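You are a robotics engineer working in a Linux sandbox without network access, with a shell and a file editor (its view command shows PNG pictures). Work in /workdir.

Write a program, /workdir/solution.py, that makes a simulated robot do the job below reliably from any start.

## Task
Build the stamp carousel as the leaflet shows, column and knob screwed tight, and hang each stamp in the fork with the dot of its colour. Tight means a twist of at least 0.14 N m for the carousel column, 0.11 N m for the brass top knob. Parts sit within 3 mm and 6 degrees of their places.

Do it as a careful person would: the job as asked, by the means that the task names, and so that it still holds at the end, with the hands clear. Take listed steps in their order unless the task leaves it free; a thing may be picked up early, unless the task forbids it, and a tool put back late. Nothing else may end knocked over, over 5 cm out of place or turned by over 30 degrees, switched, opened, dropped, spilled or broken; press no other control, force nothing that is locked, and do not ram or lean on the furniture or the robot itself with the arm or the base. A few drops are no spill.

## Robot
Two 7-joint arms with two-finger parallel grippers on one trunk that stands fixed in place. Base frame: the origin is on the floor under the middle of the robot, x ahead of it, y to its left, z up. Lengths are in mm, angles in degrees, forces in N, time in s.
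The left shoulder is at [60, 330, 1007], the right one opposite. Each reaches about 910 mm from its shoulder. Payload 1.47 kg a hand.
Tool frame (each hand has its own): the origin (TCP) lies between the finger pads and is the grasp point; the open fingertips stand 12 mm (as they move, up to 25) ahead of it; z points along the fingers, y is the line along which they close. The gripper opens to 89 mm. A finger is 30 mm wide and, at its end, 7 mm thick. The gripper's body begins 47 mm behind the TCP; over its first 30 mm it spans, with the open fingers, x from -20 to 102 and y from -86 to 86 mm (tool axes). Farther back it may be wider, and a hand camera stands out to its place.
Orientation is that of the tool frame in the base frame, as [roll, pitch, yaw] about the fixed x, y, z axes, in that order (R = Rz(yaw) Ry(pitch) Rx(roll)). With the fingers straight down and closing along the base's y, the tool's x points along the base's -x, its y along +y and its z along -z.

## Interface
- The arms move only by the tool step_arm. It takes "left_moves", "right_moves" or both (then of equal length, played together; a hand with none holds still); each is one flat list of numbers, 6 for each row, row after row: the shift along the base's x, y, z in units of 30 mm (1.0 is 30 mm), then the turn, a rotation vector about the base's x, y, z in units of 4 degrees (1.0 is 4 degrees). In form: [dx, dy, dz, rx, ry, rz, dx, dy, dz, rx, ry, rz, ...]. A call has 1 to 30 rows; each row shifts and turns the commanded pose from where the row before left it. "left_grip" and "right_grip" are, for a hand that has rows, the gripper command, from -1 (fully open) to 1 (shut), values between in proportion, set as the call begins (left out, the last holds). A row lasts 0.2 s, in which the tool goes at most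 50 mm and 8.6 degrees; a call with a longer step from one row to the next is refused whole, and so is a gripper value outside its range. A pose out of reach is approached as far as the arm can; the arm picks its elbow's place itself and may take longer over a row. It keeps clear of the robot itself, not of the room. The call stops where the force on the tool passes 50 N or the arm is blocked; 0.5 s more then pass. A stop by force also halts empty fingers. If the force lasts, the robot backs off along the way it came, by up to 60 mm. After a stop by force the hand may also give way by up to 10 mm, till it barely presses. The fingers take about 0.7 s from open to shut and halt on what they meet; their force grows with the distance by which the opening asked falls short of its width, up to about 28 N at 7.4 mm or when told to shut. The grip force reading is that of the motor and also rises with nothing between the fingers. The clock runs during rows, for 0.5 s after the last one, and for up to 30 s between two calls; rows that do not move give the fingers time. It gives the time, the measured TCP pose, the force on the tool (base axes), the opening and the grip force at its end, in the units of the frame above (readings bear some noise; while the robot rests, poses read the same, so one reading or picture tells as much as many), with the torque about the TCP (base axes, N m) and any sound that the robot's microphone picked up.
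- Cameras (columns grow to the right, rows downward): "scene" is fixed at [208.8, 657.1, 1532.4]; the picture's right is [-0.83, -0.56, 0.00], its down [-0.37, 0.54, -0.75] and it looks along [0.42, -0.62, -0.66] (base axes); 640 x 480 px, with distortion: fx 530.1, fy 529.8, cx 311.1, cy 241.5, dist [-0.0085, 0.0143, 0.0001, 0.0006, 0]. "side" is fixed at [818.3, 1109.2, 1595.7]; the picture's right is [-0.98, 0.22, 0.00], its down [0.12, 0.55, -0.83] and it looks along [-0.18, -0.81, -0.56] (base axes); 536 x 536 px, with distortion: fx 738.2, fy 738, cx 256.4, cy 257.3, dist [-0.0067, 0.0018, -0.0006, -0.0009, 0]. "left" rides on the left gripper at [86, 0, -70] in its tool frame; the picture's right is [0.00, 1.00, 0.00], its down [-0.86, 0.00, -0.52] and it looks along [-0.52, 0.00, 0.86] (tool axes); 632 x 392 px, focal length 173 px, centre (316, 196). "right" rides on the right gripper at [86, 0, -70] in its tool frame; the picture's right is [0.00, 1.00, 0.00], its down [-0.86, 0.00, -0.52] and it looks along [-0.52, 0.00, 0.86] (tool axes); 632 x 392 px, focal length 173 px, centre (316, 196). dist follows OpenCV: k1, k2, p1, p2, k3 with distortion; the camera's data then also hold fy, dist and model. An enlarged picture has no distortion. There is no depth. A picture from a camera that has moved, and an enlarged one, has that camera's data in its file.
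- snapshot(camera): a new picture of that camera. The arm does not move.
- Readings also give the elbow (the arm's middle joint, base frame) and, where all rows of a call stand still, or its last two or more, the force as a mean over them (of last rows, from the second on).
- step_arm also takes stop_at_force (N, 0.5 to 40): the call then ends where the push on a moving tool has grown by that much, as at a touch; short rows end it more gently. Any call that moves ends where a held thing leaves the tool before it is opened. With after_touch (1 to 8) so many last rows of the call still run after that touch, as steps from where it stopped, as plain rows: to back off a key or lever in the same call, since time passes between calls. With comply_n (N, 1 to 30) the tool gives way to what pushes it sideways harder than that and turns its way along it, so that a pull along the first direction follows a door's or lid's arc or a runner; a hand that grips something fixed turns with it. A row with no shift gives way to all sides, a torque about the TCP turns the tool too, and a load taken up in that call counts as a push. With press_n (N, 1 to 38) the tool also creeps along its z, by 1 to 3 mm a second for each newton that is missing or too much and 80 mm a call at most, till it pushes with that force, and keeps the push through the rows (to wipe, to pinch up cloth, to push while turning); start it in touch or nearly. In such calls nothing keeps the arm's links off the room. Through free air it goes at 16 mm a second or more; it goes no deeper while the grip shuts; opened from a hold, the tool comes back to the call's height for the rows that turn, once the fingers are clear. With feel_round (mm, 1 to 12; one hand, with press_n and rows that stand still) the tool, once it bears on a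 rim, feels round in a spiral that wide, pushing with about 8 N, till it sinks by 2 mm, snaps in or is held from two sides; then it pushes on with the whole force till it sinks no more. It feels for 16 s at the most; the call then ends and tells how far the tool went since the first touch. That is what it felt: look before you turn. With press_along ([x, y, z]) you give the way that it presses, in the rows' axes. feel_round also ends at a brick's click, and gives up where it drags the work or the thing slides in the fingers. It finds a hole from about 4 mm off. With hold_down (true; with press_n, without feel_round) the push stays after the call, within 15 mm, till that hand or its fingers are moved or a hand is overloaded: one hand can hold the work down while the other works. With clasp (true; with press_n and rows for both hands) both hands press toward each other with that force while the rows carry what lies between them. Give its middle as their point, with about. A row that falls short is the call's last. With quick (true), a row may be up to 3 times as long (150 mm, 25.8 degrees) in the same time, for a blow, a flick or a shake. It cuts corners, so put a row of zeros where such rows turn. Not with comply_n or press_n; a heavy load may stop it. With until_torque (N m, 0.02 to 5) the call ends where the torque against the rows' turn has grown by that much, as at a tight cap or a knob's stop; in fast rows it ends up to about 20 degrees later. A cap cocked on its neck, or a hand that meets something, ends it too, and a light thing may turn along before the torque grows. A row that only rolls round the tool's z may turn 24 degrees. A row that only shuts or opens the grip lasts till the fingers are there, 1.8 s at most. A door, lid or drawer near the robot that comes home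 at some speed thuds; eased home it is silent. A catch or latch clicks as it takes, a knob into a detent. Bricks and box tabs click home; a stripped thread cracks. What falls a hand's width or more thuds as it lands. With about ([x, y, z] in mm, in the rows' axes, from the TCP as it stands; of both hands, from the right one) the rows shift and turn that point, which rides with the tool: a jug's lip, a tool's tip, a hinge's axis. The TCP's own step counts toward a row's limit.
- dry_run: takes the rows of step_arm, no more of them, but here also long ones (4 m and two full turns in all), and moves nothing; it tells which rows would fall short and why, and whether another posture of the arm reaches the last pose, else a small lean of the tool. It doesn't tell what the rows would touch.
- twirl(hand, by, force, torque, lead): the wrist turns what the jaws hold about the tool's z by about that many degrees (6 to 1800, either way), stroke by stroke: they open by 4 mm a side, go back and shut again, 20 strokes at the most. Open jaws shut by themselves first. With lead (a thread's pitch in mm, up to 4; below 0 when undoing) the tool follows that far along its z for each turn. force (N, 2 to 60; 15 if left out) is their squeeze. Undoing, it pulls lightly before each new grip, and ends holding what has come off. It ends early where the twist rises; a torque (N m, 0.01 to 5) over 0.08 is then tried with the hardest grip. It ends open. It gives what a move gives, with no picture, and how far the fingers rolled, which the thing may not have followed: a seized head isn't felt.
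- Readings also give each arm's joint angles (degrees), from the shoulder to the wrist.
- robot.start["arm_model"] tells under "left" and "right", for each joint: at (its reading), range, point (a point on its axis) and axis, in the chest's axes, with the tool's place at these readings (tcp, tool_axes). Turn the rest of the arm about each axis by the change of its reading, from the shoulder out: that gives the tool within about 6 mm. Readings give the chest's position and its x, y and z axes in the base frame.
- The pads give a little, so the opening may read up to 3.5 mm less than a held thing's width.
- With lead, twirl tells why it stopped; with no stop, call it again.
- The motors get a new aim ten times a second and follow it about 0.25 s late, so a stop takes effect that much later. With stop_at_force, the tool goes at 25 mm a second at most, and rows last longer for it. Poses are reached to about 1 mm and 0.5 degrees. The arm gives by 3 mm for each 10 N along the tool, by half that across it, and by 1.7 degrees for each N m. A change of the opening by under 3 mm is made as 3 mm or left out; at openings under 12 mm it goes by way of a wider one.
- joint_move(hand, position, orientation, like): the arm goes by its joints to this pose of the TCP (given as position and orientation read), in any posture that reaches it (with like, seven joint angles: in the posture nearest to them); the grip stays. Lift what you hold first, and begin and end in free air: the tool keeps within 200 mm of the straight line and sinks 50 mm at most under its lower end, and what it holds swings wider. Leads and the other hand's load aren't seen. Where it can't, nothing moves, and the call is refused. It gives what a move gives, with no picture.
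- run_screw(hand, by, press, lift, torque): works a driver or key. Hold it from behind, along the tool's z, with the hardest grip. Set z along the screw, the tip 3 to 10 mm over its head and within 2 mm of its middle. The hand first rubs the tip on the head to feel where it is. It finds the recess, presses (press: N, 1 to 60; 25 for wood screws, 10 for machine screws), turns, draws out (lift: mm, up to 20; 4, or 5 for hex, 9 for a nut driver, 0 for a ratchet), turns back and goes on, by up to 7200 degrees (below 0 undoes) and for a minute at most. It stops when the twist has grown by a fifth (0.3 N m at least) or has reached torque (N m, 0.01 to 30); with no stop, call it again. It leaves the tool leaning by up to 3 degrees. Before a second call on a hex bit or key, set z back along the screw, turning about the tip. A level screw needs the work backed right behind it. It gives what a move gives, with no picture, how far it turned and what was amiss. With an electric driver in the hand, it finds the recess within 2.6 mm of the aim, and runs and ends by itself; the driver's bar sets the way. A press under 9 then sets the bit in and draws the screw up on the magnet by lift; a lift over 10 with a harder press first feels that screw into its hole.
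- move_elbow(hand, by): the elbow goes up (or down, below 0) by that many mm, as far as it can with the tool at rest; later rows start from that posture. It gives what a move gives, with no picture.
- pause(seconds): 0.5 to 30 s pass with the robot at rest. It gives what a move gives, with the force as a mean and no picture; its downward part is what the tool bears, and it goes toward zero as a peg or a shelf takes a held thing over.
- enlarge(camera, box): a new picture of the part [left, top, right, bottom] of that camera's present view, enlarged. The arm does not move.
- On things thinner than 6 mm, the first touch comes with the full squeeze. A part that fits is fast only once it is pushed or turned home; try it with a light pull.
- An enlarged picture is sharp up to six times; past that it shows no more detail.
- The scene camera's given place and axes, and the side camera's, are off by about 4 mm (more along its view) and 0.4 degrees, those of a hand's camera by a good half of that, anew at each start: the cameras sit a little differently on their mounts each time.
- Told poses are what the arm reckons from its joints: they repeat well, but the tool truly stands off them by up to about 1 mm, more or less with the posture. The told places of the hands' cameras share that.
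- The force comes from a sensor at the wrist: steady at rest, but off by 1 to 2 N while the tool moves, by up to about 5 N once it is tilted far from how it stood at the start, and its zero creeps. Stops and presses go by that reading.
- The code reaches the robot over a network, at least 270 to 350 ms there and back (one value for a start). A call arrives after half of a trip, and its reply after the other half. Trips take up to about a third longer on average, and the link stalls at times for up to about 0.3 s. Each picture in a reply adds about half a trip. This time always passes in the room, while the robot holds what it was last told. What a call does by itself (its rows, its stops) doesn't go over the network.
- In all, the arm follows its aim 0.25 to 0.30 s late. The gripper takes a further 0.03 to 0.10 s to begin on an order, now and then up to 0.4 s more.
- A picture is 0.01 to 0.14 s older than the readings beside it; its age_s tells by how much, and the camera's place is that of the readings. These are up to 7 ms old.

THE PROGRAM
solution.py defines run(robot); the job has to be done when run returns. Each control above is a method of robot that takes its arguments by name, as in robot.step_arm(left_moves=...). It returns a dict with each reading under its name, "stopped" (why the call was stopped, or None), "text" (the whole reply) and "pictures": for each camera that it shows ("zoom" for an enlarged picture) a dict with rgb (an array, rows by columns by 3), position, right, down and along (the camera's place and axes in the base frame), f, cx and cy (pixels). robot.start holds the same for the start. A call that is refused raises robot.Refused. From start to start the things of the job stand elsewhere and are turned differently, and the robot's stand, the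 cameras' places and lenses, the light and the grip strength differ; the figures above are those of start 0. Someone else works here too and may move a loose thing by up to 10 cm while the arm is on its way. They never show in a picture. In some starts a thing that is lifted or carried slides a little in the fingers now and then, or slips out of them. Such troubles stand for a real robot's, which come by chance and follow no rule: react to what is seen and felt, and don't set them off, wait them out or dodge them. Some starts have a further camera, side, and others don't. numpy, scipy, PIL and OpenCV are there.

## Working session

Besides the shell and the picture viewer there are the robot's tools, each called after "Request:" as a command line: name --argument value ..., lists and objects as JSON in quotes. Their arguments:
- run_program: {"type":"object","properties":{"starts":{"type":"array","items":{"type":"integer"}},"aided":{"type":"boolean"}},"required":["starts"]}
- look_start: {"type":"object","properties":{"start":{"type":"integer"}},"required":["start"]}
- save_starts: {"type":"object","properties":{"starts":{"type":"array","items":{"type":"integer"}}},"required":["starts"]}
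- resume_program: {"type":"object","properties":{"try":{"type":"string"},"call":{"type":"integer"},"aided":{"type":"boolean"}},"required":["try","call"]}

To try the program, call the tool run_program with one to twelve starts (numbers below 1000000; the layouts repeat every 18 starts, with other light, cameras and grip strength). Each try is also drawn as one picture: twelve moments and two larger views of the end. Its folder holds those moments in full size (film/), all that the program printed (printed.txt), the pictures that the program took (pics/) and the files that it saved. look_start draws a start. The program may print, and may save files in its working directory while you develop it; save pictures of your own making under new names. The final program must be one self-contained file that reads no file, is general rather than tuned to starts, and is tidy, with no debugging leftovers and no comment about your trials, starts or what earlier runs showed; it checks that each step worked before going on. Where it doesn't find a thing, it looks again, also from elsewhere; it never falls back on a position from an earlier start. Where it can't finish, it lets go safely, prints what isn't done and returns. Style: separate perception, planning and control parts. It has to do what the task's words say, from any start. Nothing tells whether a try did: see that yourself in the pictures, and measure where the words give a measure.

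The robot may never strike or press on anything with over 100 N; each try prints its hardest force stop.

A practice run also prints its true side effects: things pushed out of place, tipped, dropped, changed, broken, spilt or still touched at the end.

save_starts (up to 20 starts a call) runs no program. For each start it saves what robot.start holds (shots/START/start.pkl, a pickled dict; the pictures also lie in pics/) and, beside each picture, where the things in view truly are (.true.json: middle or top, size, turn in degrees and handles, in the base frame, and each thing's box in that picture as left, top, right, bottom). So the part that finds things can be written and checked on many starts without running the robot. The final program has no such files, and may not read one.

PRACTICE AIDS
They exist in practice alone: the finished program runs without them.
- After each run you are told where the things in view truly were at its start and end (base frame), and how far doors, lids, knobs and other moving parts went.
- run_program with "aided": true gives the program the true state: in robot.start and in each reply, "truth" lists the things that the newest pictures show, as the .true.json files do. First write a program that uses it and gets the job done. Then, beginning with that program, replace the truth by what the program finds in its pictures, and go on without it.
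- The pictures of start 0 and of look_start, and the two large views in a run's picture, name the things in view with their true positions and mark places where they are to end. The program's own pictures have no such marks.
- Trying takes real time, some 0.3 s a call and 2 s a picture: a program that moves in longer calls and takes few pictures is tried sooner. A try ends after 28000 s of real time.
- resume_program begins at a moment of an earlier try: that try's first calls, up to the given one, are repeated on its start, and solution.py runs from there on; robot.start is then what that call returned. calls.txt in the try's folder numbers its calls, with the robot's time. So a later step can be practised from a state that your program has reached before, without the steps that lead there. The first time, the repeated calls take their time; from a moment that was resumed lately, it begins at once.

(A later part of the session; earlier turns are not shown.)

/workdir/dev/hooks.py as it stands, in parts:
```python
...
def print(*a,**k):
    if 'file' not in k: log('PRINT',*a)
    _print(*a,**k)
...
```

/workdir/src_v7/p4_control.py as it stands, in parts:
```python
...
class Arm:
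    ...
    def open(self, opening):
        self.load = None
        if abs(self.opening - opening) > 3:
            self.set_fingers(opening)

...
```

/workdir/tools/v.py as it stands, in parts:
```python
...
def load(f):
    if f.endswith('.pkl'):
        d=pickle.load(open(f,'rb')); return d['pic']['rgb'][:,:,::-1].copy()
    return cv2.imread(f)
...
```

```bash
cd /workdir && grep -v "^ *[0-9]* *[0-9.]* *\. [lr] \|^left_\|^right_" runs/025_start112/log.txt | cut -c1-190 | head -120; python3 - <<'EOF'
import glob,pickle
prev=None
for f in sorted(glob.glob('/workdir/runs/025_start112/st/p*.pkl')):
    T=pickle.load(open(f,'rb'))['truth']; r=T.get('red office stamp'); w=T.get('carousel wheel')
    k=(r and r['yaw'],w and w['yaw'])
    if k!=prev: print(f[-8:-4],k)
    prev=k
EOF
```

```text
 584    0.0  loading 270
 584    0.0  === STEP 5 call 584
 584    0.0  > hang black stamp
 584    0.0   > review black stamp
 584    0.0    > park
 589 1755.4    near wheel 0.94 d [-0.66  0.08  0.  ] ERR [ 0.3  -0.76  0.5 ] yaw -0.4 tilt 0
 589 1755.4    near red stamp 0.80 d [-0.31  0.98  0.  ] ERR [-0.68 -0.52  0.  ] yaw -0.4 tilt 0
 589 1755.4    near yellow stamp 0.74 d [-1.9  -0.69  0.  ] ERR [ 0.1  -0.59  0.  ] yaw 0.6 tilt 0
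 589 1755.4    near green stamp 0.74 d [ 0.52 -2.1   0.  ] ERR [ 0.18 -1.26  0.  ] yaw -0.4 tilt 0
 589 1755.4    near blue stamp 0.83 d [-0.12 -0.54  0.  ] ERR [-0.15 -0.56  0.  ] yaw -0.4 tilt 0
 589 1755.4    near purple stamp 0.81 d [1.11 0.47 0.  ] ERR [-0.29 -1.13  0.  ] yaw -0.4 tilt 0
 589 1755.4    near black stamp 0.09 d [17.26  0.58  0.  ] ERR [-77.8   10.23 104.  ] yaw 108.6 tilt 89
 589 1755.4   < review None ['bla'] ERR [ 0.3  -0.76  0.5 ] yaw -0.4 tilt 0
 589 1755.4   > bring_round black stamp
 589 1755.4   > slide_in black stamp
 589 1755.4    > fetch black stamp 
 589 1755.4     > find black stamp
 589 1755.4      > look_round black stamp 130
 593 1763.7       seen black stamp 0.21 [678.  152.5 800. ] 74.5/0.0 ERR [63.99 60.5  25.  ] yaw -177.5 tilt 89
 593 1763.7       seen black stamp 0.75 [577.5 102.4 810.2] 72.3/88.4 ERR [-1.31 -0.86 -0.75] yaw -179.7 tilt 89
 593 1763.7       seen black stamp 0.59 [582.  112.3 822.2] -27.6/99.1 ERR [0.37 3.35 4.39] yaw 80.4 tilt 89
 593 1763.7      < look_round True 
 593 1763.7     > read_label black stamp
 593 1763.7     > make_room black stamp
 593 1763.7     < make_room False 
 593 1763.7     > drag_out black stamp
 599 1791.5     < drag_out True 
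 599 1791.5     > find black stamp
 599 1791.5      > look_round black stamp 130
 604 1801.7       seen black stamp 0.37 [628.   89.7 800. ] 172.1/0.0 ERR [15.98 -1.31 25.  ] yaw -87.9 tilt 89
 604 1801.7       seen black stamp 0.72 [574.5  97.1 810.2] 80.3/88.4 ERR [-0.99 -0.14 -0.75] yaw -179.7 tilt 89
 604 1801.7       seen black stamp 0.58 [574.9  97.4 822.2] -10.4/99.1 ERR [-1.14 -0.17  4.39] yaw 89.6 tilt 89
 604 1801.7      < look_round True 
 604 1801.7     > read_label black stamp
 604 1801.7     > pick black stamp T(right to [75. 40.] lean 88 [483. -97. 810.])False 
 604 1801.7      > park
 606 1811.5  PRINT Trouble: there is no free way for the right hand
 606 1811.5  > put_back
 606 1811.5  > hang black stamp
 606 1811.5   > bring_round black stamp
 606 1811.5   > slide_in black stamp
 606 1811.5    > fetch black stamp 
 606 1811.5     > read_label black stamp
 606 1811.5     > pick black stamp T(right to [75. 35.] lean 88 [483. -97. 810.])False 
 607 1814.3  PRINT Trouble: there is no free way for the right hand
 607 1814.3  > put_back
 607 1814.3  > hang black stamp
 607 1814.3   > bring_round black stamp
 607 1814.3   > slide_in black stamp
 607 1814.3    > fetch black stamp 
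 607 1814.3     > read_label black stamp
 607 1814.3     > pick black stamp T(left to [-135.  -35.] lean 88 [478. -46. 810.])False 
 607 1814.3      > park
 613 1826.7      seen black stamp 0.79 [574.9  97.8 810.2] 79.2/88.4 ERR [-0.72 -0.11 -0.75] yaw 179.2 tilt 89
 613 1826.7      > grip black stamp [ 4.6 37.  14.2] 87.2/91.3 74.00
 619 1838.6      load black stamp d [-0.01 -0.   -0.02] rot [-0. -0.  0.] end [-0.01 -0.   -0.02] w 74.8 ERR [-0.57 -0.8  -0.73] yaw 179.3 tilt 89
 619 1838.6     < pick True 
 619 1838.6     > set_down [477.6 -45.6 810.2] 45.0/88.4
 619 1838.6      route 0.4s (610,86,23) (596,65,23) (581,44,23) (567,23,23) (548,-4,23) (534,-25,23) (519,-46,23) (500,-74,23)
 621 1843.8      load black stamp d [0.03 0.   0.04] rot [-0.  0. -0.] end [0.03 0.   0.04] w 74.8 ERR [-0.36 -0.34 -0.19] yaw 175.2 tilt 90
 624 1851.2      > release
 626 1854.5     > find black stamp
 626 1854.5      > look_round black stamp 130
 630 1863.6       seen black stamp 0.33 [508.9 -65.  800. ] 136.1/0.0 ERR [ 3.88  5.99 25.  ] yaw -89.9 tilt 89
 630 1863.6       seen black stamp 0.68 [477.5 -45.2 810.2] 45.3/88.4 ERR [-1.18 -0.22 -0.75] yaw 179.3 tilt 89
 630 1863.6       seen black stamp 0.63 [477.8 -46.  822.2] -44.5/99.1 ERR [-1.17 -0.57  4.39] yaw 89.5 tilt 89
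 630 1863.6      < look_round True 
 630 1863.6     > read_label black stamp
 630 1863.6     > pick black stamp T(right to [  0. -38.] lean 0 [480. -48. 797.])False 
 630 1863.6      > park
 637 1883.3      seen black stamp 0.75 [477.6 -44.6 810.2] 45.5/88.4 ERR [-0.99  0.43 -0.75] yaw 179.5 tilt 89
 637 1883.3      > grip black stamp [32.8  0.  70.9] -90.0/141.6 24.00
 643 1894.5      load black stamp d [ 2.08 -0.   -1.74] rot [ 0. -0. -0.] end [ 2.08 -0.   -1.74] w 24.0 ERR [0.12 0.84 2.76] yaw 179.5 tilt 89
 643 1894.5     < pick True 
 643 1894.5     > set_down [480. -48. 797.] -90.0/0.0
 644 1897.2      route 0.2s (531,-97,25) (531,-97,22) (528,-92,20) (523,-85,21) (517,-77,22) (509,-66,19) (501,-57,19) (495,-47,22)
 645 1901.3  PRINT Trouble: the black stamp slipped out of the fingers
 645 1901.3  === STEP 6 call 645
 645 1901.3  > put_back
 646 1904.8  > hang black stamp
 646 1904.8   > review black stamp
 651 1914.5    near wheel 0.94 d [ 0.78 -0.01  0.  ] ERR [ 1.08 -0.77  0.5 ] yaw -0.4 tilt 0
 651 1914.5    near red stamp 0.80 d [-0.32  1.19  0.  ] ERR [ 0.06 -0.39  0.  ] yaw 16.6 tilt 0
 651 1914.5    near yellow stamp 0.72 d [-1.96 -0.72  0.  ] ERR [ 0.85 -0.7   0.  ] yaw 0.6 tilt 0
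 651 1914.5    near green stamp 0.70 d [ 0.46 -1.74  0.  ] ERR [ 0.97 -0.91  0.  ] yaw -0.4 tilt 0
 651 1914.5    near blue stamp 0.81 d [-0.23 -0.51  0.  ] ERR [ 0.56 -0.46  0.  ] yaw -0.4 tilt 0
 651 1914.5    near purple stamp 0.78 d [1.01 0.48 0.  ] ERR [ 0.36 -1.07  0.  ] yaw -0.4 tilt 0
 651 1914.5    near black stamp 0.12 d [17.26  1.16  0.  ] ERR [  9.91 234.8  104.  ] yaw 171.6 tilt 89
 651 1914.5   < review None ['bla'] ERR [ 1.08 -0.77  0.5 ] yaw -0.4 tilt 0
 651 1914.5   > bring_round black stamp
 651 1914.5   > slide_in black stamp
 651 1914.5    > fetch black stamp 
 651 1914.5     > find black stamp
 651 1914.5      > look_round black stamp 130
 656 1925.2       seen black stamp 0.33 [ 513.7 -135.4  800. ] 86.9/0.0 ERR [-13.31  -3.42  25.  ] yaw -102.1 tilt 89
 656 1925.2       seen black stamp 0.67 [521.7 -95.5 810.2] 9.1/88.4 ERR [ 0.53 -0.01 -0.75] yaw -179.9 tilt 89
 656 1925.2       seen black stamp 0.54 [510.8 -98.2 822.2] -70.4/99.1 ERR [-3.94 -0.61  4.39] yaw 100.6 tilt 89
 656 1925.2      < look_round True 
 656 1925.2     > read_label black stamp
 656 1925.2     > pick black stamp T(right to [-30. -43.] lean 0 [524. -92. 797.])False 
 661 1935.8      seen black stamp 0.74 [521.7 -94.6 810.2] 9.4/88.4 ERR [ 0.76  0.9  -0.75] yaw -179.6 tilt 89
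 661 1935.8      > grip black stamp [37.1 -0.  67.1] -90.0/136.6 24.00
 667 1947.3      load black stamp d [ 2.11  0.   -2.14] rot [-0.  0. -0.] end [ 2.11  0.   -2.14] w 24.0 ERR [0.15 0.41 3.36] yaw 179.9 tilt 89
 667 1947.3     < pick True 
 667 1947.3     > set_down [524. -92. 797.] -120.0/0.0
 668 1949.6      route 0.1s (533,-167,25) (533,-167,23) (533,-161,22) (534,-151,22) (535,-139,22) (536,-124,18) (537,-112,18) (537,-100,22)
 670 1955.8      load black stamp d [ 0.88 -0.01  0.92] rot [-0.08 -0.   -0.09] end [ 0.88 -0.01  0.92] w 24.0 ERR [ 2.64 -1.7  -1.46] yaw -179.8 tilt 1
 673 1962.8      > release
 675 1966.7     > read_label black stamp
 675 1966.7      > look_at_side black stamp (-1,1)
 677 1970.4      seen black stamp 0.78 [524.3 -91.8 800. ] -120.6/0.0 ERR [ 2.31 -0.83  0.  ] yaw 179.4 tilt 0
 677 1970.4     > measure_carousel [519.6 101.6 961.   60.6   0. ]
 681 1980.1      near wheel 0.95 d [-0.09  0.1   0.  ] ERR [ 0.99 -0.66  0.5 ] yaw -0.5 tilt 0
 681 1980.1     > pick black stamp T(right to [61.  0.] lean 0 [520. 102. 879.])True 
 684 1985.9      seen black stamp 0.86 [522.7 -90.7 800. ] 59.3/0.0 ERR [0.72 0.32 0.  ] yaw -0.7 tilt 0
 684 1985.9      > grip black stamp [ 0.  0. 82.] -120.0/180.0 24.00
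 690 1996.7      load black stamp d [-0.    0.    1.59] rot [ 0.   -0.   -0.16] end [-0.    0.    1.59] w 23.6 ERR [ 0.08  0.54 -1.69] yaw -0.6 tilt 1
 690 1996.7     < pick True 
 690 1996.7    < fetch [519.5 101.7 879. ] 0.5/0.0 
 690 1996.7    route 0.2s (523,-90,24) (522,-65,24) (521,-39,24) (521,-16,32) (521,1,49) (520,19,68) (520,34,88) (519,58,91)
0587 (61.0, 61.0)
0612 (47.0, 61.0)
0619 (44.0, 61.0)
```

View /workdir/runs/025_start112/film.png

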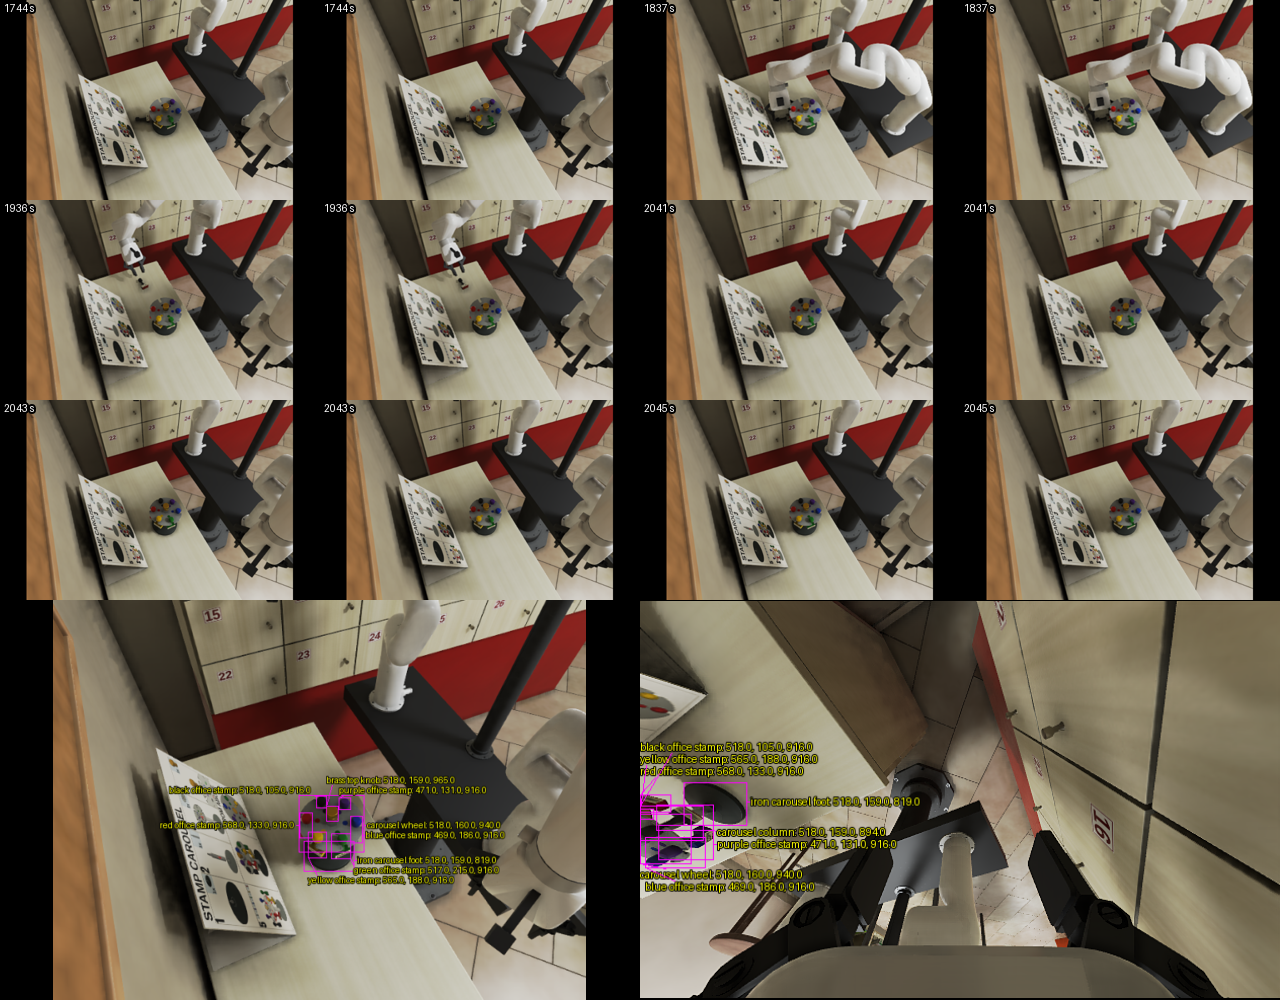

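```bash
cd /workdir && awk '$1>=593 && $1<=620' runs/025_start112/log.txt | grep -v "^left_\|^right_" | cut -c1-260; grep -n "press_n" runs/024_start112/log.txt | cut -c1-260; grep -B2 -A3 "press_n" runs/024_start112/log.txt | cut -c1-200 | head -40
```

```text
 593 1763.7       seen black stamp 0.21 [678.  152.5 800. ] 74.5/0.0 ERR [63.99 60.5  25.  ] yaw -177.5 tilt 89
 593 1763.7       seen black stamp 0.75 [577.5 102.4 810.2] 72.3/88.4 ERR [-1.31 -0.86 -0.75] yaw -179.7 tilt 89
 593 1763.7       seen black stamp 0.59 [582.  112.3 822.2] -27.6/99.1 ERR [0.37 3.35 4.39] yaw 80.4 tilt 89
 593 1763.7      < look_round True 
 593 1763.7     > read_label black stamp
 593 1763.7     > make_room black stamp
 593 1763.7     < make_room False 
 593 1763.7     > drag_out black stamp
 594 1771.8      . l step_ 1 {'left_grip': 1.0} [ 599.4  210.  1018.1   10.9   14.8] F [ 0.7 -0.6  0.8] tw 0.016 w 0.0 el 1295.0 J [21. -7. -7. 55. 29.] J2 4 ey 309 aside -2  
 595 1776.7      . l step_ 20  [639.9  81.6 873.9 -75.    0.2] F [ 0.6 -0.6  1. ] tw 0.030 w 0.0 el 1212.0 J [ 21.   2.  -1.  62. -51.] J2 36 ey 250 aside -26  
 596 1780.8      . l step_ 18 {'stop_at_force': 2.5} [640.8  81.6 848.6 -75.    0.2] F [ 0.8 -0.5  1.4] tw 0.030 w 0.0 el 1205.0 J [ 21.   3.  -2.  59. -51.] J2 38 ey 247 aside 5  STOP stopped in row 16 (left hand): touch
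 597 1787.7      . l step_ 30 {'press_n': 4.0, 'press_along': [0.0, 0.0, -1.0]} [616.3  -2.5 825.6 -75.   -0.2] F [ 0.2 -0.3  0.9] tw 0.030 w 0.0 el 1183.8 J [ 28.   4.  -3.  59. -42.] J2 43 ey 212 aside -25  
 598 1789.2      . l step_ 3 {'press_n': 4.0, 'press_along': [0.0, 0.0, -1.0]} [615.4  -5.4 824.5 -75.   -0.1] F [-0.9  0.8  3.6] tw 0.040 w 0.0 el 1182.9 J [ 29.   4.  -3.  59. -42.] J2 43 ey 211 aside -26  
 599 1791.5      . l step_ 7  [615.   -5.2 847.6 -75.    0.2] F [ 0.2 -0.6  0.7] tw 0.030 w 0.0 el 1189.9 J [ 28.   4.  -3.  62. -42.] J2 42 ey 216 aside 8  
 599 1791.5     < drag_out True 
 599 1791.5     > find black stamp
 599 1791.5      > look_round black stamp 130
 600 1793.2       . l step_ 1 {'left_grip': -1.0} [614.9  -5.1 847.3 -75.    0.1] F [ 0.1 -0.5  0.7] tw 0.030 w 88.8 el 1189.9 J [ 28.   4.  -3.  61. -42.] J2 42 ey 216 aside 8  
 601 1797.0       . l step_ 14  [ 453.2   60.2 1031.2  -65.9   14.9] F [ 0.3 -0.4  0.9] tw 0.027 w 88.8 el 1304.9 J [ 24.   6.  12.  58. -40.] J2 -9 ey 324 aside -5  
 603 1801.7       . l step_ 16  [ 568.3  170.8 1018.5   14.    14.7] F [ 0.2 -0.3  0.7] tw 0.013 w 88.8 el 1298.8 J [ 13.   7. -10.  56.  39.] J2 1 ey 309 aside 11  
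 604 1801.7       seen black stamp 0.37 [628.   89.7 800. ] 172.1/0.0 ERR [15.98 -1.31 25.  ] yaw -87.9 tilt 89
 604 1801.7       seen black stamp 0.72 [574.5  97.1 810.2] 80.3/88.4 ERR [-0.99 -0.14 -0.75] yaw -179.7 tilt 89
 604 1801.7       seen black stamp 0.58 [574.9  97.4 822.2] -10.4/99.1 ERR [-1.14 -0.17  4.39] yaw 89.6 tilt 89
 604 1801.7      < look_round True 
 604 1801.7     > read_label black stamp
 604 1801.7     > pick black stamp T(right to [75. 40.] lean 88 [483. -97. 810.])False 
 604 1801.7      > park
 605 1810.3       . l step_ 17  [ 400.6  500.2 1129.5   24.9   -0.1] F [ 0.4 -0.5  0.8] tw 0.020 w 88.8 el 1299.9 J [ -1. -20.  -6.  90.   5.] J2 -18 ey 347 aside -1  
 606 1811.5      . r move_ 0 {'by': 150} [ 400.4 -499.8 1129.9  -24.9    0. ] F [0.3 0.6 0.8] tw 0.010 w 88.4 el 1298.1 J [  9. -28. -10.  90.   8.] J2 -20 ey -363 aside -54  
 606 1811.5  PRINT Trouble: there is no free way for the right hand
 606 1811.5  > put_back
 606 1811.5  > hang black stamp
 606 1811.5   > bring_round black stamp
 606 1811.5   > slide_in black stamp
 606 1811.5    > fetch black stamp 
 606 1811.5     > read_label black stamp
 606 1811.5     > pick black stamp T(right to [75. 35.] lean 88 [483. -97. 810.])False 
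 607 1814.3      . r move_ 0 {'by': 150} [ 400.4 -499.8 1129.9  -24.9    0. ] F [0.4 0.6 0.8] tw 0.010 w 88.4 el 1298.1 J [  9. -28. -10.  90.   8.] J2 -20 ey -363 aside -54  
 607 1814.3  PRINT Trouble: there is no free way for the right hand
 607 1814.3  > put_back
 607 1814.3  > hang black stamp
 607 1814.3   > bring_round black stamp
 607 1814.3   > slide_in black stamp
 607 1814.3    > fetch black stamp 
 607 1814.3     > read_label black stamp
 607 1814.3     > pick black stamp T(left to [-135.  -35.] lean 88 [478. -46. 810.])False 
 607 1814.3      > park
 608 1816.9       . r move_ 0 {'by': 150} [ 400.4 -499.8 1129.9  -24.9    0. ] F [0.3 0.5 0.7] tw 0.010 w 88.4 el 1298.1 J [  9. -28. -10.  90.   8.] J2 -20 ey -363 aside -54  
 609 1818.6       . r step_ 4  [ 400.4 -499.8 1129.9  -24.9    0. ] F [0.3 0.6 0.8] tw 0.010 w 88.4 el 1298.1 J [  9. -28. -10.  90.   8.] J2 -20 ey -363 aside -54  
 610 1825.6      . l step_ 30  [609.8  87.1 879.7 -99.8 -35.2] F [ 0.6 -0.5  0.9] tw 0.026 w 88.8 el 1187.0 J [ 33.   4. -34.  83. -53.] J2 42 ey 198 aside -206  
 611 1826.7      . l step_ 1  [609.9  87.  879.5 -99.8 -35.2] F [ 0.6 -0.7  1. ] tw 0.029 w 88.8 el 1187.0 J [ 33.   4. -34.  83. -53.] J2 42 ey 196 aside -207  
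 613 1826.7      seen black stamp 0.79 [574.9  97.8 810.2] 79.2/88.4 ERR [-0.72 -0.11 -0.75] yaw 179.2 tilt 89
 613 1826.7      > grip black stamp [ 4.6 37.  14.2] 87.2/91.3 74.00
 614 1830.1       . l step_ 5  [ 611.    87.   859.3 -100.9  -35.2] F [ 0.2 -0.3  0.7] tw 0.028 w 88.8 el 1183.0 J [ 33.   4. -35.  80. -53.] J2 43 ey 195 aside 7  
 615 1833.0       . l step_ 10 {'stop_at_force': 4.0} [ 610.9   86.5  824.4 -100.9  -35.2] F [ 0.7 -0.4  0.7] tw 0.032 w 88.8 el 1171.0 J [ 33.   4. -35.  77. -51.] J2 46 ey 193 aside 8  
 616 1834.5       . l step_ 3  [ 610.9   86.4  824.4 -100.9  -35.2] F [ 0.4 -0.4  1. ] tw 0.023 w 88.8 el 1171.0 J [ 33.   4. -35.  77. -51.] J2 46 ey 193 aside 7  
 617 1836.5       . l step_ 1 {'left_grip': 1.0} [ 610.8   86.3  824.6 -100.8  -35.2] F [ 0.1 -0.4  1. ] tw 0.024 w 74.8 el 1171.0 J [ 33.   4. -35.  77. -51.] J2 46 ey 193 aside 7  
 618 1838.6      . l step_ 6  [ 610.6   86.8  847.4 -100.8  -35.2] F [ 0.4 -0.4  1. ] tw 0.028 w 74.8 el 1178.9 J [ 33.   4. -35.  79. -52.] J2 44 ey 195 aside 6  
 619 1838.6      load black stamp d [-0.01 -0.   -0.02] rot [-0. -0.  0.] end [-0.01 -0.   -0.02] w 74.8 ERR [-0.57 -0.8  -0.73] yaw 179.3 tilt 89
 619 1838.6     < pick True 
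 619 1838.6     > set_down [477.6 -45.6 810.2] 45.0/88.4
 619 1838.6      route 0.4s (610,86,23) (596,65,23) (581,44,23) (567,23,23) (548,-4,23) (534,-25,23) (519,-46,23) (500,-74,23)
 620 1843.8      . l step_ 15  [ 500.5  -74.5  847.  -135.1  -35.1] F [ 0.7 -0.7  0.5] tw 0.008 w 74.8 el 1209.0 J [ 45.  12. -46.  69. -57.] J2 37 ey 168 aside -47  
357: 724 2189.6     . r step_ 30 {'press_n': 4.0, 'press_along': [0.0, 0.0, -1.0]} [585.2  10.3 838.4 -60.2 -24.9] F [0.4 0.4 1.1] tw 0.017 w 0.0 el 1158.9 J [-11.  51. -16.  58.  95.] J2 52 ey -338 aside -140  
358: 725 2191.1     . r step_ 3 {'press_n': 4.0, 'press_along': [0.0, 0.0, -1.0]} [585.3   7.2 836.  -60.2 -24.9] F [0.5 0.4 1.1] tw 0.021 w 0.0 el 1159.1 J [-11.  51. -16.  58.  95.] J2 52 ey -339 aside -141  
377: 737 2237.0     . r step_ 30 {'press_n': 4.0, 'press_along': [0.0, 0.0, -1.0]} [587.3   1.2 844.1 -60.2 -25.1] F [0.5 0.4 1.5] tw 0.022 w 0.0 el 1201.1 J [19.  7. 24. 61. 72.] J2 39 ey -249 aside -39  
378: 738 2238.5     . r step_ 3 {'press_n': 4.0, 'press_along': [0.0, 0.0, -1.0]} [587.3  -2.2 840.5 -60.1 -25.1] F [0.5 0.5 1.3] tw 0.037 w 0.0 el 1200.7 J [19.  7. 24. 61. 72.] J2 39 ey -250 aside -39  
 722 2178.8     . r step_ 11  [584.5  97.2 874.2 -60.2 -24.9] F [0.3 0.5 1.1] tw 0.010 w 0.0 el 1136.0 J [  2.  51. -18.  66. 103.] J2 57 ey -279 aside 163  
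 723 2182.7     . r step_ 18 {'stop_at_force': 2.5} [584.8  97.5 850.7 -60.2 -24.9] F [0.4 0.6 1.6] tw 0.026 w 0.0 el 1129.0 J [  2.  50. -18.  63. 102.] J2 59 ey -278 aside -94  STOP stopped in row 1
 724 2189.6     . r step_ 30 {'press_n': 4.0, 'press_along': [0.0, 0.0, -1.0]} [585.2  10.3 838.4 -60.2 -24.9] F [0.4 0.4 1.1] tw 0.017 w 0.0 el 1158.9 J [-11.  51. -16.  58.  95.] J2 52 ey -338 aside
 725 2191.1     . r step_ 3 {'press_n': 4.0, 'press_along': [0.0, 0.0, -1.0]} [585.3   7.2 836.  -60.2 -24.9] F [0.5 0.4 1.1] tw 0.021 w 0.0 el 1159.1 J [-11.  51. -16.  58.  95.] J2 52 ey -339 aside 
 726 2193.4     . r step_ 7  [584.8   7.4 860.8 -60.2 -24.9] F [0.4 0.2 0.9] tw 0.018 w 0.0 el 1168.9 J [-12.  52. -14.  61.  95.] J2 50 ey -339 aside -112  
 726 2193.4     > find black stamp
 726 2193.4      > look_round black stamp 130
--
 735 2226.2     . r step_ 13  [587.3  88.7 874.4 -60.  -25.1] F [0.2 0.4 1.1] tw 0.027 w 0.0 el 1173.2 J [26.  7. 22. 67. 82.] J2 46 ey -215 aside -57  
 736 2230.1     . r step_ 18 {'stop_at_force': 2.5} [587.6  88.4 850.7 -60.1 -25.1] F [0.1 0.2 1.6] tw 0.023 w 0.0 el 1166.0 J [26.  7. 22. 64. 81.] J2 47 ey -213 aside -12  STOP stopped in row 15 (ri
 737 2237.0     . r step_ 30 {'press_n': 4.0, 'press_along': [0.0, 0.0, -1.0]} [587.3   1.2 844.1 -60.2 -25.1] F [0.5 0.4 1.5] tw 0.022 w 0.0 el 1201.1 J [19.  7. 24. 61. 72.] J2 39 ey -249 aside -39 
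 738 2238.5     . r step_ 3 {'press_n': 4.0, 'press_along': [0.0, 0.0, -1.0]} [587.3  -2.2 840.5 -60.1 -25.1] F [0.5 0.5 1.3] tw 0.037 w 0.0 el 1200.7 J [19.  7. 24. 61. 72.] J2 39 ey -250 aside -39  
 739 2240.8     . r step_ 7  [587.3  -1.6 865.7 -60.1 -25.1] F [0.4 0.3 1.1] tw 0.042 w 0.0 el 1208.1 J [19.  6. 24. 64. 73.] J2 37 ey -254 aside -13  
 739 2240.8     > find black stamp
 739 2240.8      > look_round black stamp 130
```

```bash
cd /workdir && python3 - <<'EOF'
import glob,pickle
prev=None
for f in sorted(glob.glob('/workdir/runs/024_start112/st/p*.pkl')):
    T=pickle.load(open(f,'rb'))['truth']; r=T.get('black office stamp')
    k=r and (r['centre'],r['yaw'],r['tilt'])
    if k!=prev: print(f[-8:-4],k)
    prev=k
EOF
sed -n 120,175p dev/hooks.py | cut -c1-250; sed -n 366,427p src/p3_planning.py
```

```text
0587 ([614.0, 92.0, 812.0], -108.0, 89)
0730 ([614.0, 83.0, 812.0], -102.0, 89)
0742 ([615.0, 53.0, 812.0], -98.0, 89)
    _dump(s,'step%02d'%_S['step']); log('=== STEP',_S['step'],'call',_S['n'])
    return _att(s,step,*a,**k)
Job.attempt=_attempt
_print=print
def print(*a,**k):
    if 'file' not in k: log('PRINT',*a)
    _print(*a,**k)
_ji=Job.__init__
def _jinit(s,robot):
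    _ji(s,robot); _S['job']=s
    if _RESUME: _restore(s,'/workdir/runs/%s/st/step%02d.pkl'%_RESUME[:2]); _S['n']=_RESUME[2]; s.scene.loading_side=s.scene.loading_side or (plan_loading_side(s.scene) if s.scene.wheel.mounted else None); log('loading',s.scene.loading_side)
Job.__init__=_jinit
_run=run
def run(robot):
    for t in robot.start.get('truth') or []: _S['truth'][t['name']]=t
    t0=time.process_time()
    try: _run(robot)
    except Exception:
        log(traceback.format_exc()); _print(traceback.format_exc()[-400:])
    if robot.start.get('truth'):
        for c in ('scene','left','right'):
            for t in robot.snapshot(camera=c).get('truth') or []: _S['truth'][t['name']]=t
        T=_S['truth']; C=lambda n:np.array(T[n]['centre']); F=C(_TN['foot']); o=[]
        for n,z in (('column',893.5),('wheel',940.5),('knob',965.5)):
            d=C(_TN[n])-F
            if np.hypot(*d[:2])>1.6 or abs(C(_TN[n])[2]-z)>1.6 or T[_TN[n]]['tilt']>2: o.append('%s %s'%(n,d))
        for c in COLOURS:
            t=T[c+' office stamp']; d=C(c+' office stamp')-F; a=np.degrees(np.arctan2(d[1],d[0])); e=(np.hypot(*d[:2])-56.6,t['centre'][2]-916,float(wrap(t['yaw']-a-90)),t['tilt'])
            log('FINAL',c,np.array(e))
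            if abs(e[0])>2 or abs(e[1])>1.1 or abs(e[2])>4 or e[3]>2: o.append('%s %s'%(c,np.array(e).round(1)))
        _print('CHECK',*(o or ['ok']))
    _print('end t=%.0f calls=%d cpu=%.0f'%(_S['t'],_S['n'],time.process_time()-t0))

# ---- fault injection: open the fingers once, where the load first is so near the foot's axis ----
if _FAULT:
    _play=Arm.play
    def _p(s,poses,*a,**k):
        F=_S.setdefault('faults',None)
        if F is None:
            rng=np.random.default_rng(int(abs(s.robot.start['left_position'][0]*10+s.robot.start['right_position'][1]*1000)))
            F=_S['faults']={n:float(rng.uniform(*v)) for n,v in _FAULT[int(rng.integers(len(_FAULT)))].items()}; _print('FAULTS',{n:round(v) for n,v in F.items()})
        n=s.load and s.load[0].name.split()[0]
        if n in F and len(poses)>1 and lean_of(s.tool@s.load[1])<30:
            d=np.linalg.norm((tool_frame(poses)@s.load[1])[:,:2,3]-_S['job'].scene.foot.place[:2],axis=1); hit=np.flatnonzero(d<F[n])
            if len(hit) and d[0]>F[n]-3:
                del F[n]; _play(s,poses[:hit[0]+1],*a,**k); log('INJECT',n,'r %.0f'%d[hit[0]],'h %.0f'%((s.tool@s.load[1])[2,3]-TABLE))
                if n=='column' and (s.tool@s.load[1])[2,3]<TABLE+30:
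                    q=s.q; ld=s.load; s.load=None; s.set_fingers(s.opening+8); _play(s,[raised(q,8)]); s.set_fingers(0)
                    if s.opening<15: _play(s,[np.r_[q[:2],q[2]+40,q[3:]]]); log('by pin')
                    s.load=ld; s.check_load()
                s.set_fingers(s.opening+14); s.call('pause',seconds=1.0); s.set_fingers(0); s.check_load()
        return _play(s,poses,*a,**k)
    Arm.play=_p

def free_spots(scene, part, *near):
    """(drawback, spot) for the free spots on the table, the best first: safe, and near to these places."""
    spots = grid(620, 22) + (WORK_AREA[0], 0, TABLE)
    spots = spots[scene.inland(spots) > min(part.radius, 30)]
    spots = spots[room(scene, part, spots) > part.radius + 25]
    costs = detour(spots, near) / 50 + 0.7 * drop_risk(scene, part, spots)
    return [(costs[k] - costs.min(), spots[k]) for k in np.argsort(costs)]


class Transfer:
    """One carry: which hand takes the part how, and the pose at which it lets go."""

    def __init__(self, hand, grasp, target, is_final=False, width=None):
        self.hand, self.grasp, self.target, self.is_final = hand, grasp, target, is_final
        self.width = width      # between the fingers, of a part that lies


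def turn_table(first, second):
    """Costs of two works with one grasp, by (lean, spin at the first, turn of the part between)."""
    return np.stack([first + np.roll(second, -k, 1) for k in range(len(SPINS))], -1)


def cheapest(costs, hands):
    """(cost, hand, lean, spin, turn) of the least entry among the hands' turn tables."""
    index = np.unravel_index(np.argmin(costs), costs.shape)
    return costs[index], hands[index[0]], LEANS[index[1]], SPINS[index[2]], SPINS[index[3]]


def plan_transfer(scene, part, turn_costs, bias, keep_off=None):
    """The next carry of a part: to its seat if one grasp does for both ends, else to a spot between.

    turn_costs rates each turn of the part on its seat, bias each (hand, lean, spin). With keep_off,
    the part only has to get away from that thing."""
    hands = list(SHOULDERS)
    takes = [table_costs(scene, hand, part, part.pose) + bias[k] for k, hand in enumerate(hands)]
    best = (np.inf, None)
    goal = scene.loading_spot() if part in scene.stamps else scene.foot.spot
    spots = free_spots(scene, part, part.spot, goal, goal)
    if keep_off:
        spots = [(cost, spot) for cost, spot in spots if np.linalg.norm(spot - keep_off.spot) > 125 + part.radius]
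    else:
        seat = scene.seat(part)
        puts = [seat_costs(scene, hand, part) for hand in hands]
        cost, hand, lean, spin, turn = cheapest(np.array(list(map(turn_table, takes, puts))) + turn_costs, hands)
        best = (cost, Transfer(hand, grasp_frame(part, lean, spin), seat @ frame(yaw=turn), True))
    usable = 0
    for drawback, spot in spots:
        if best[0] < 18 + drawback or usable == 30:
            break
        leaves = [table_costs(scene, hand, part, frame(spot), spare=8.0) for hand in hands]
        costs = np.array(list(map(turn_table, takes, leaves)))
        if not keep_off:
            onward = np.array(list(map(turn_table, puts, leaves))).min((0, 1, 2))
            costs = costs + np.min([np.roll(onward, k) + turn_costs[k] for k in range(len(SPINS))], 0)
        cost, hand, lean, spin, turn = cheapest(costs, hands)
        usable += np.isfinite(cost)
        cost += 14 + drawback
        if cost < best[0]:
            best = (cost, Transfer(hand, grasp_frame(part, lean, spin), frame(spot, turn)))
    if not np.isfinite(best[0]):
        raise Crowded("no grasp can bring the %s to its place" % part.name)
```

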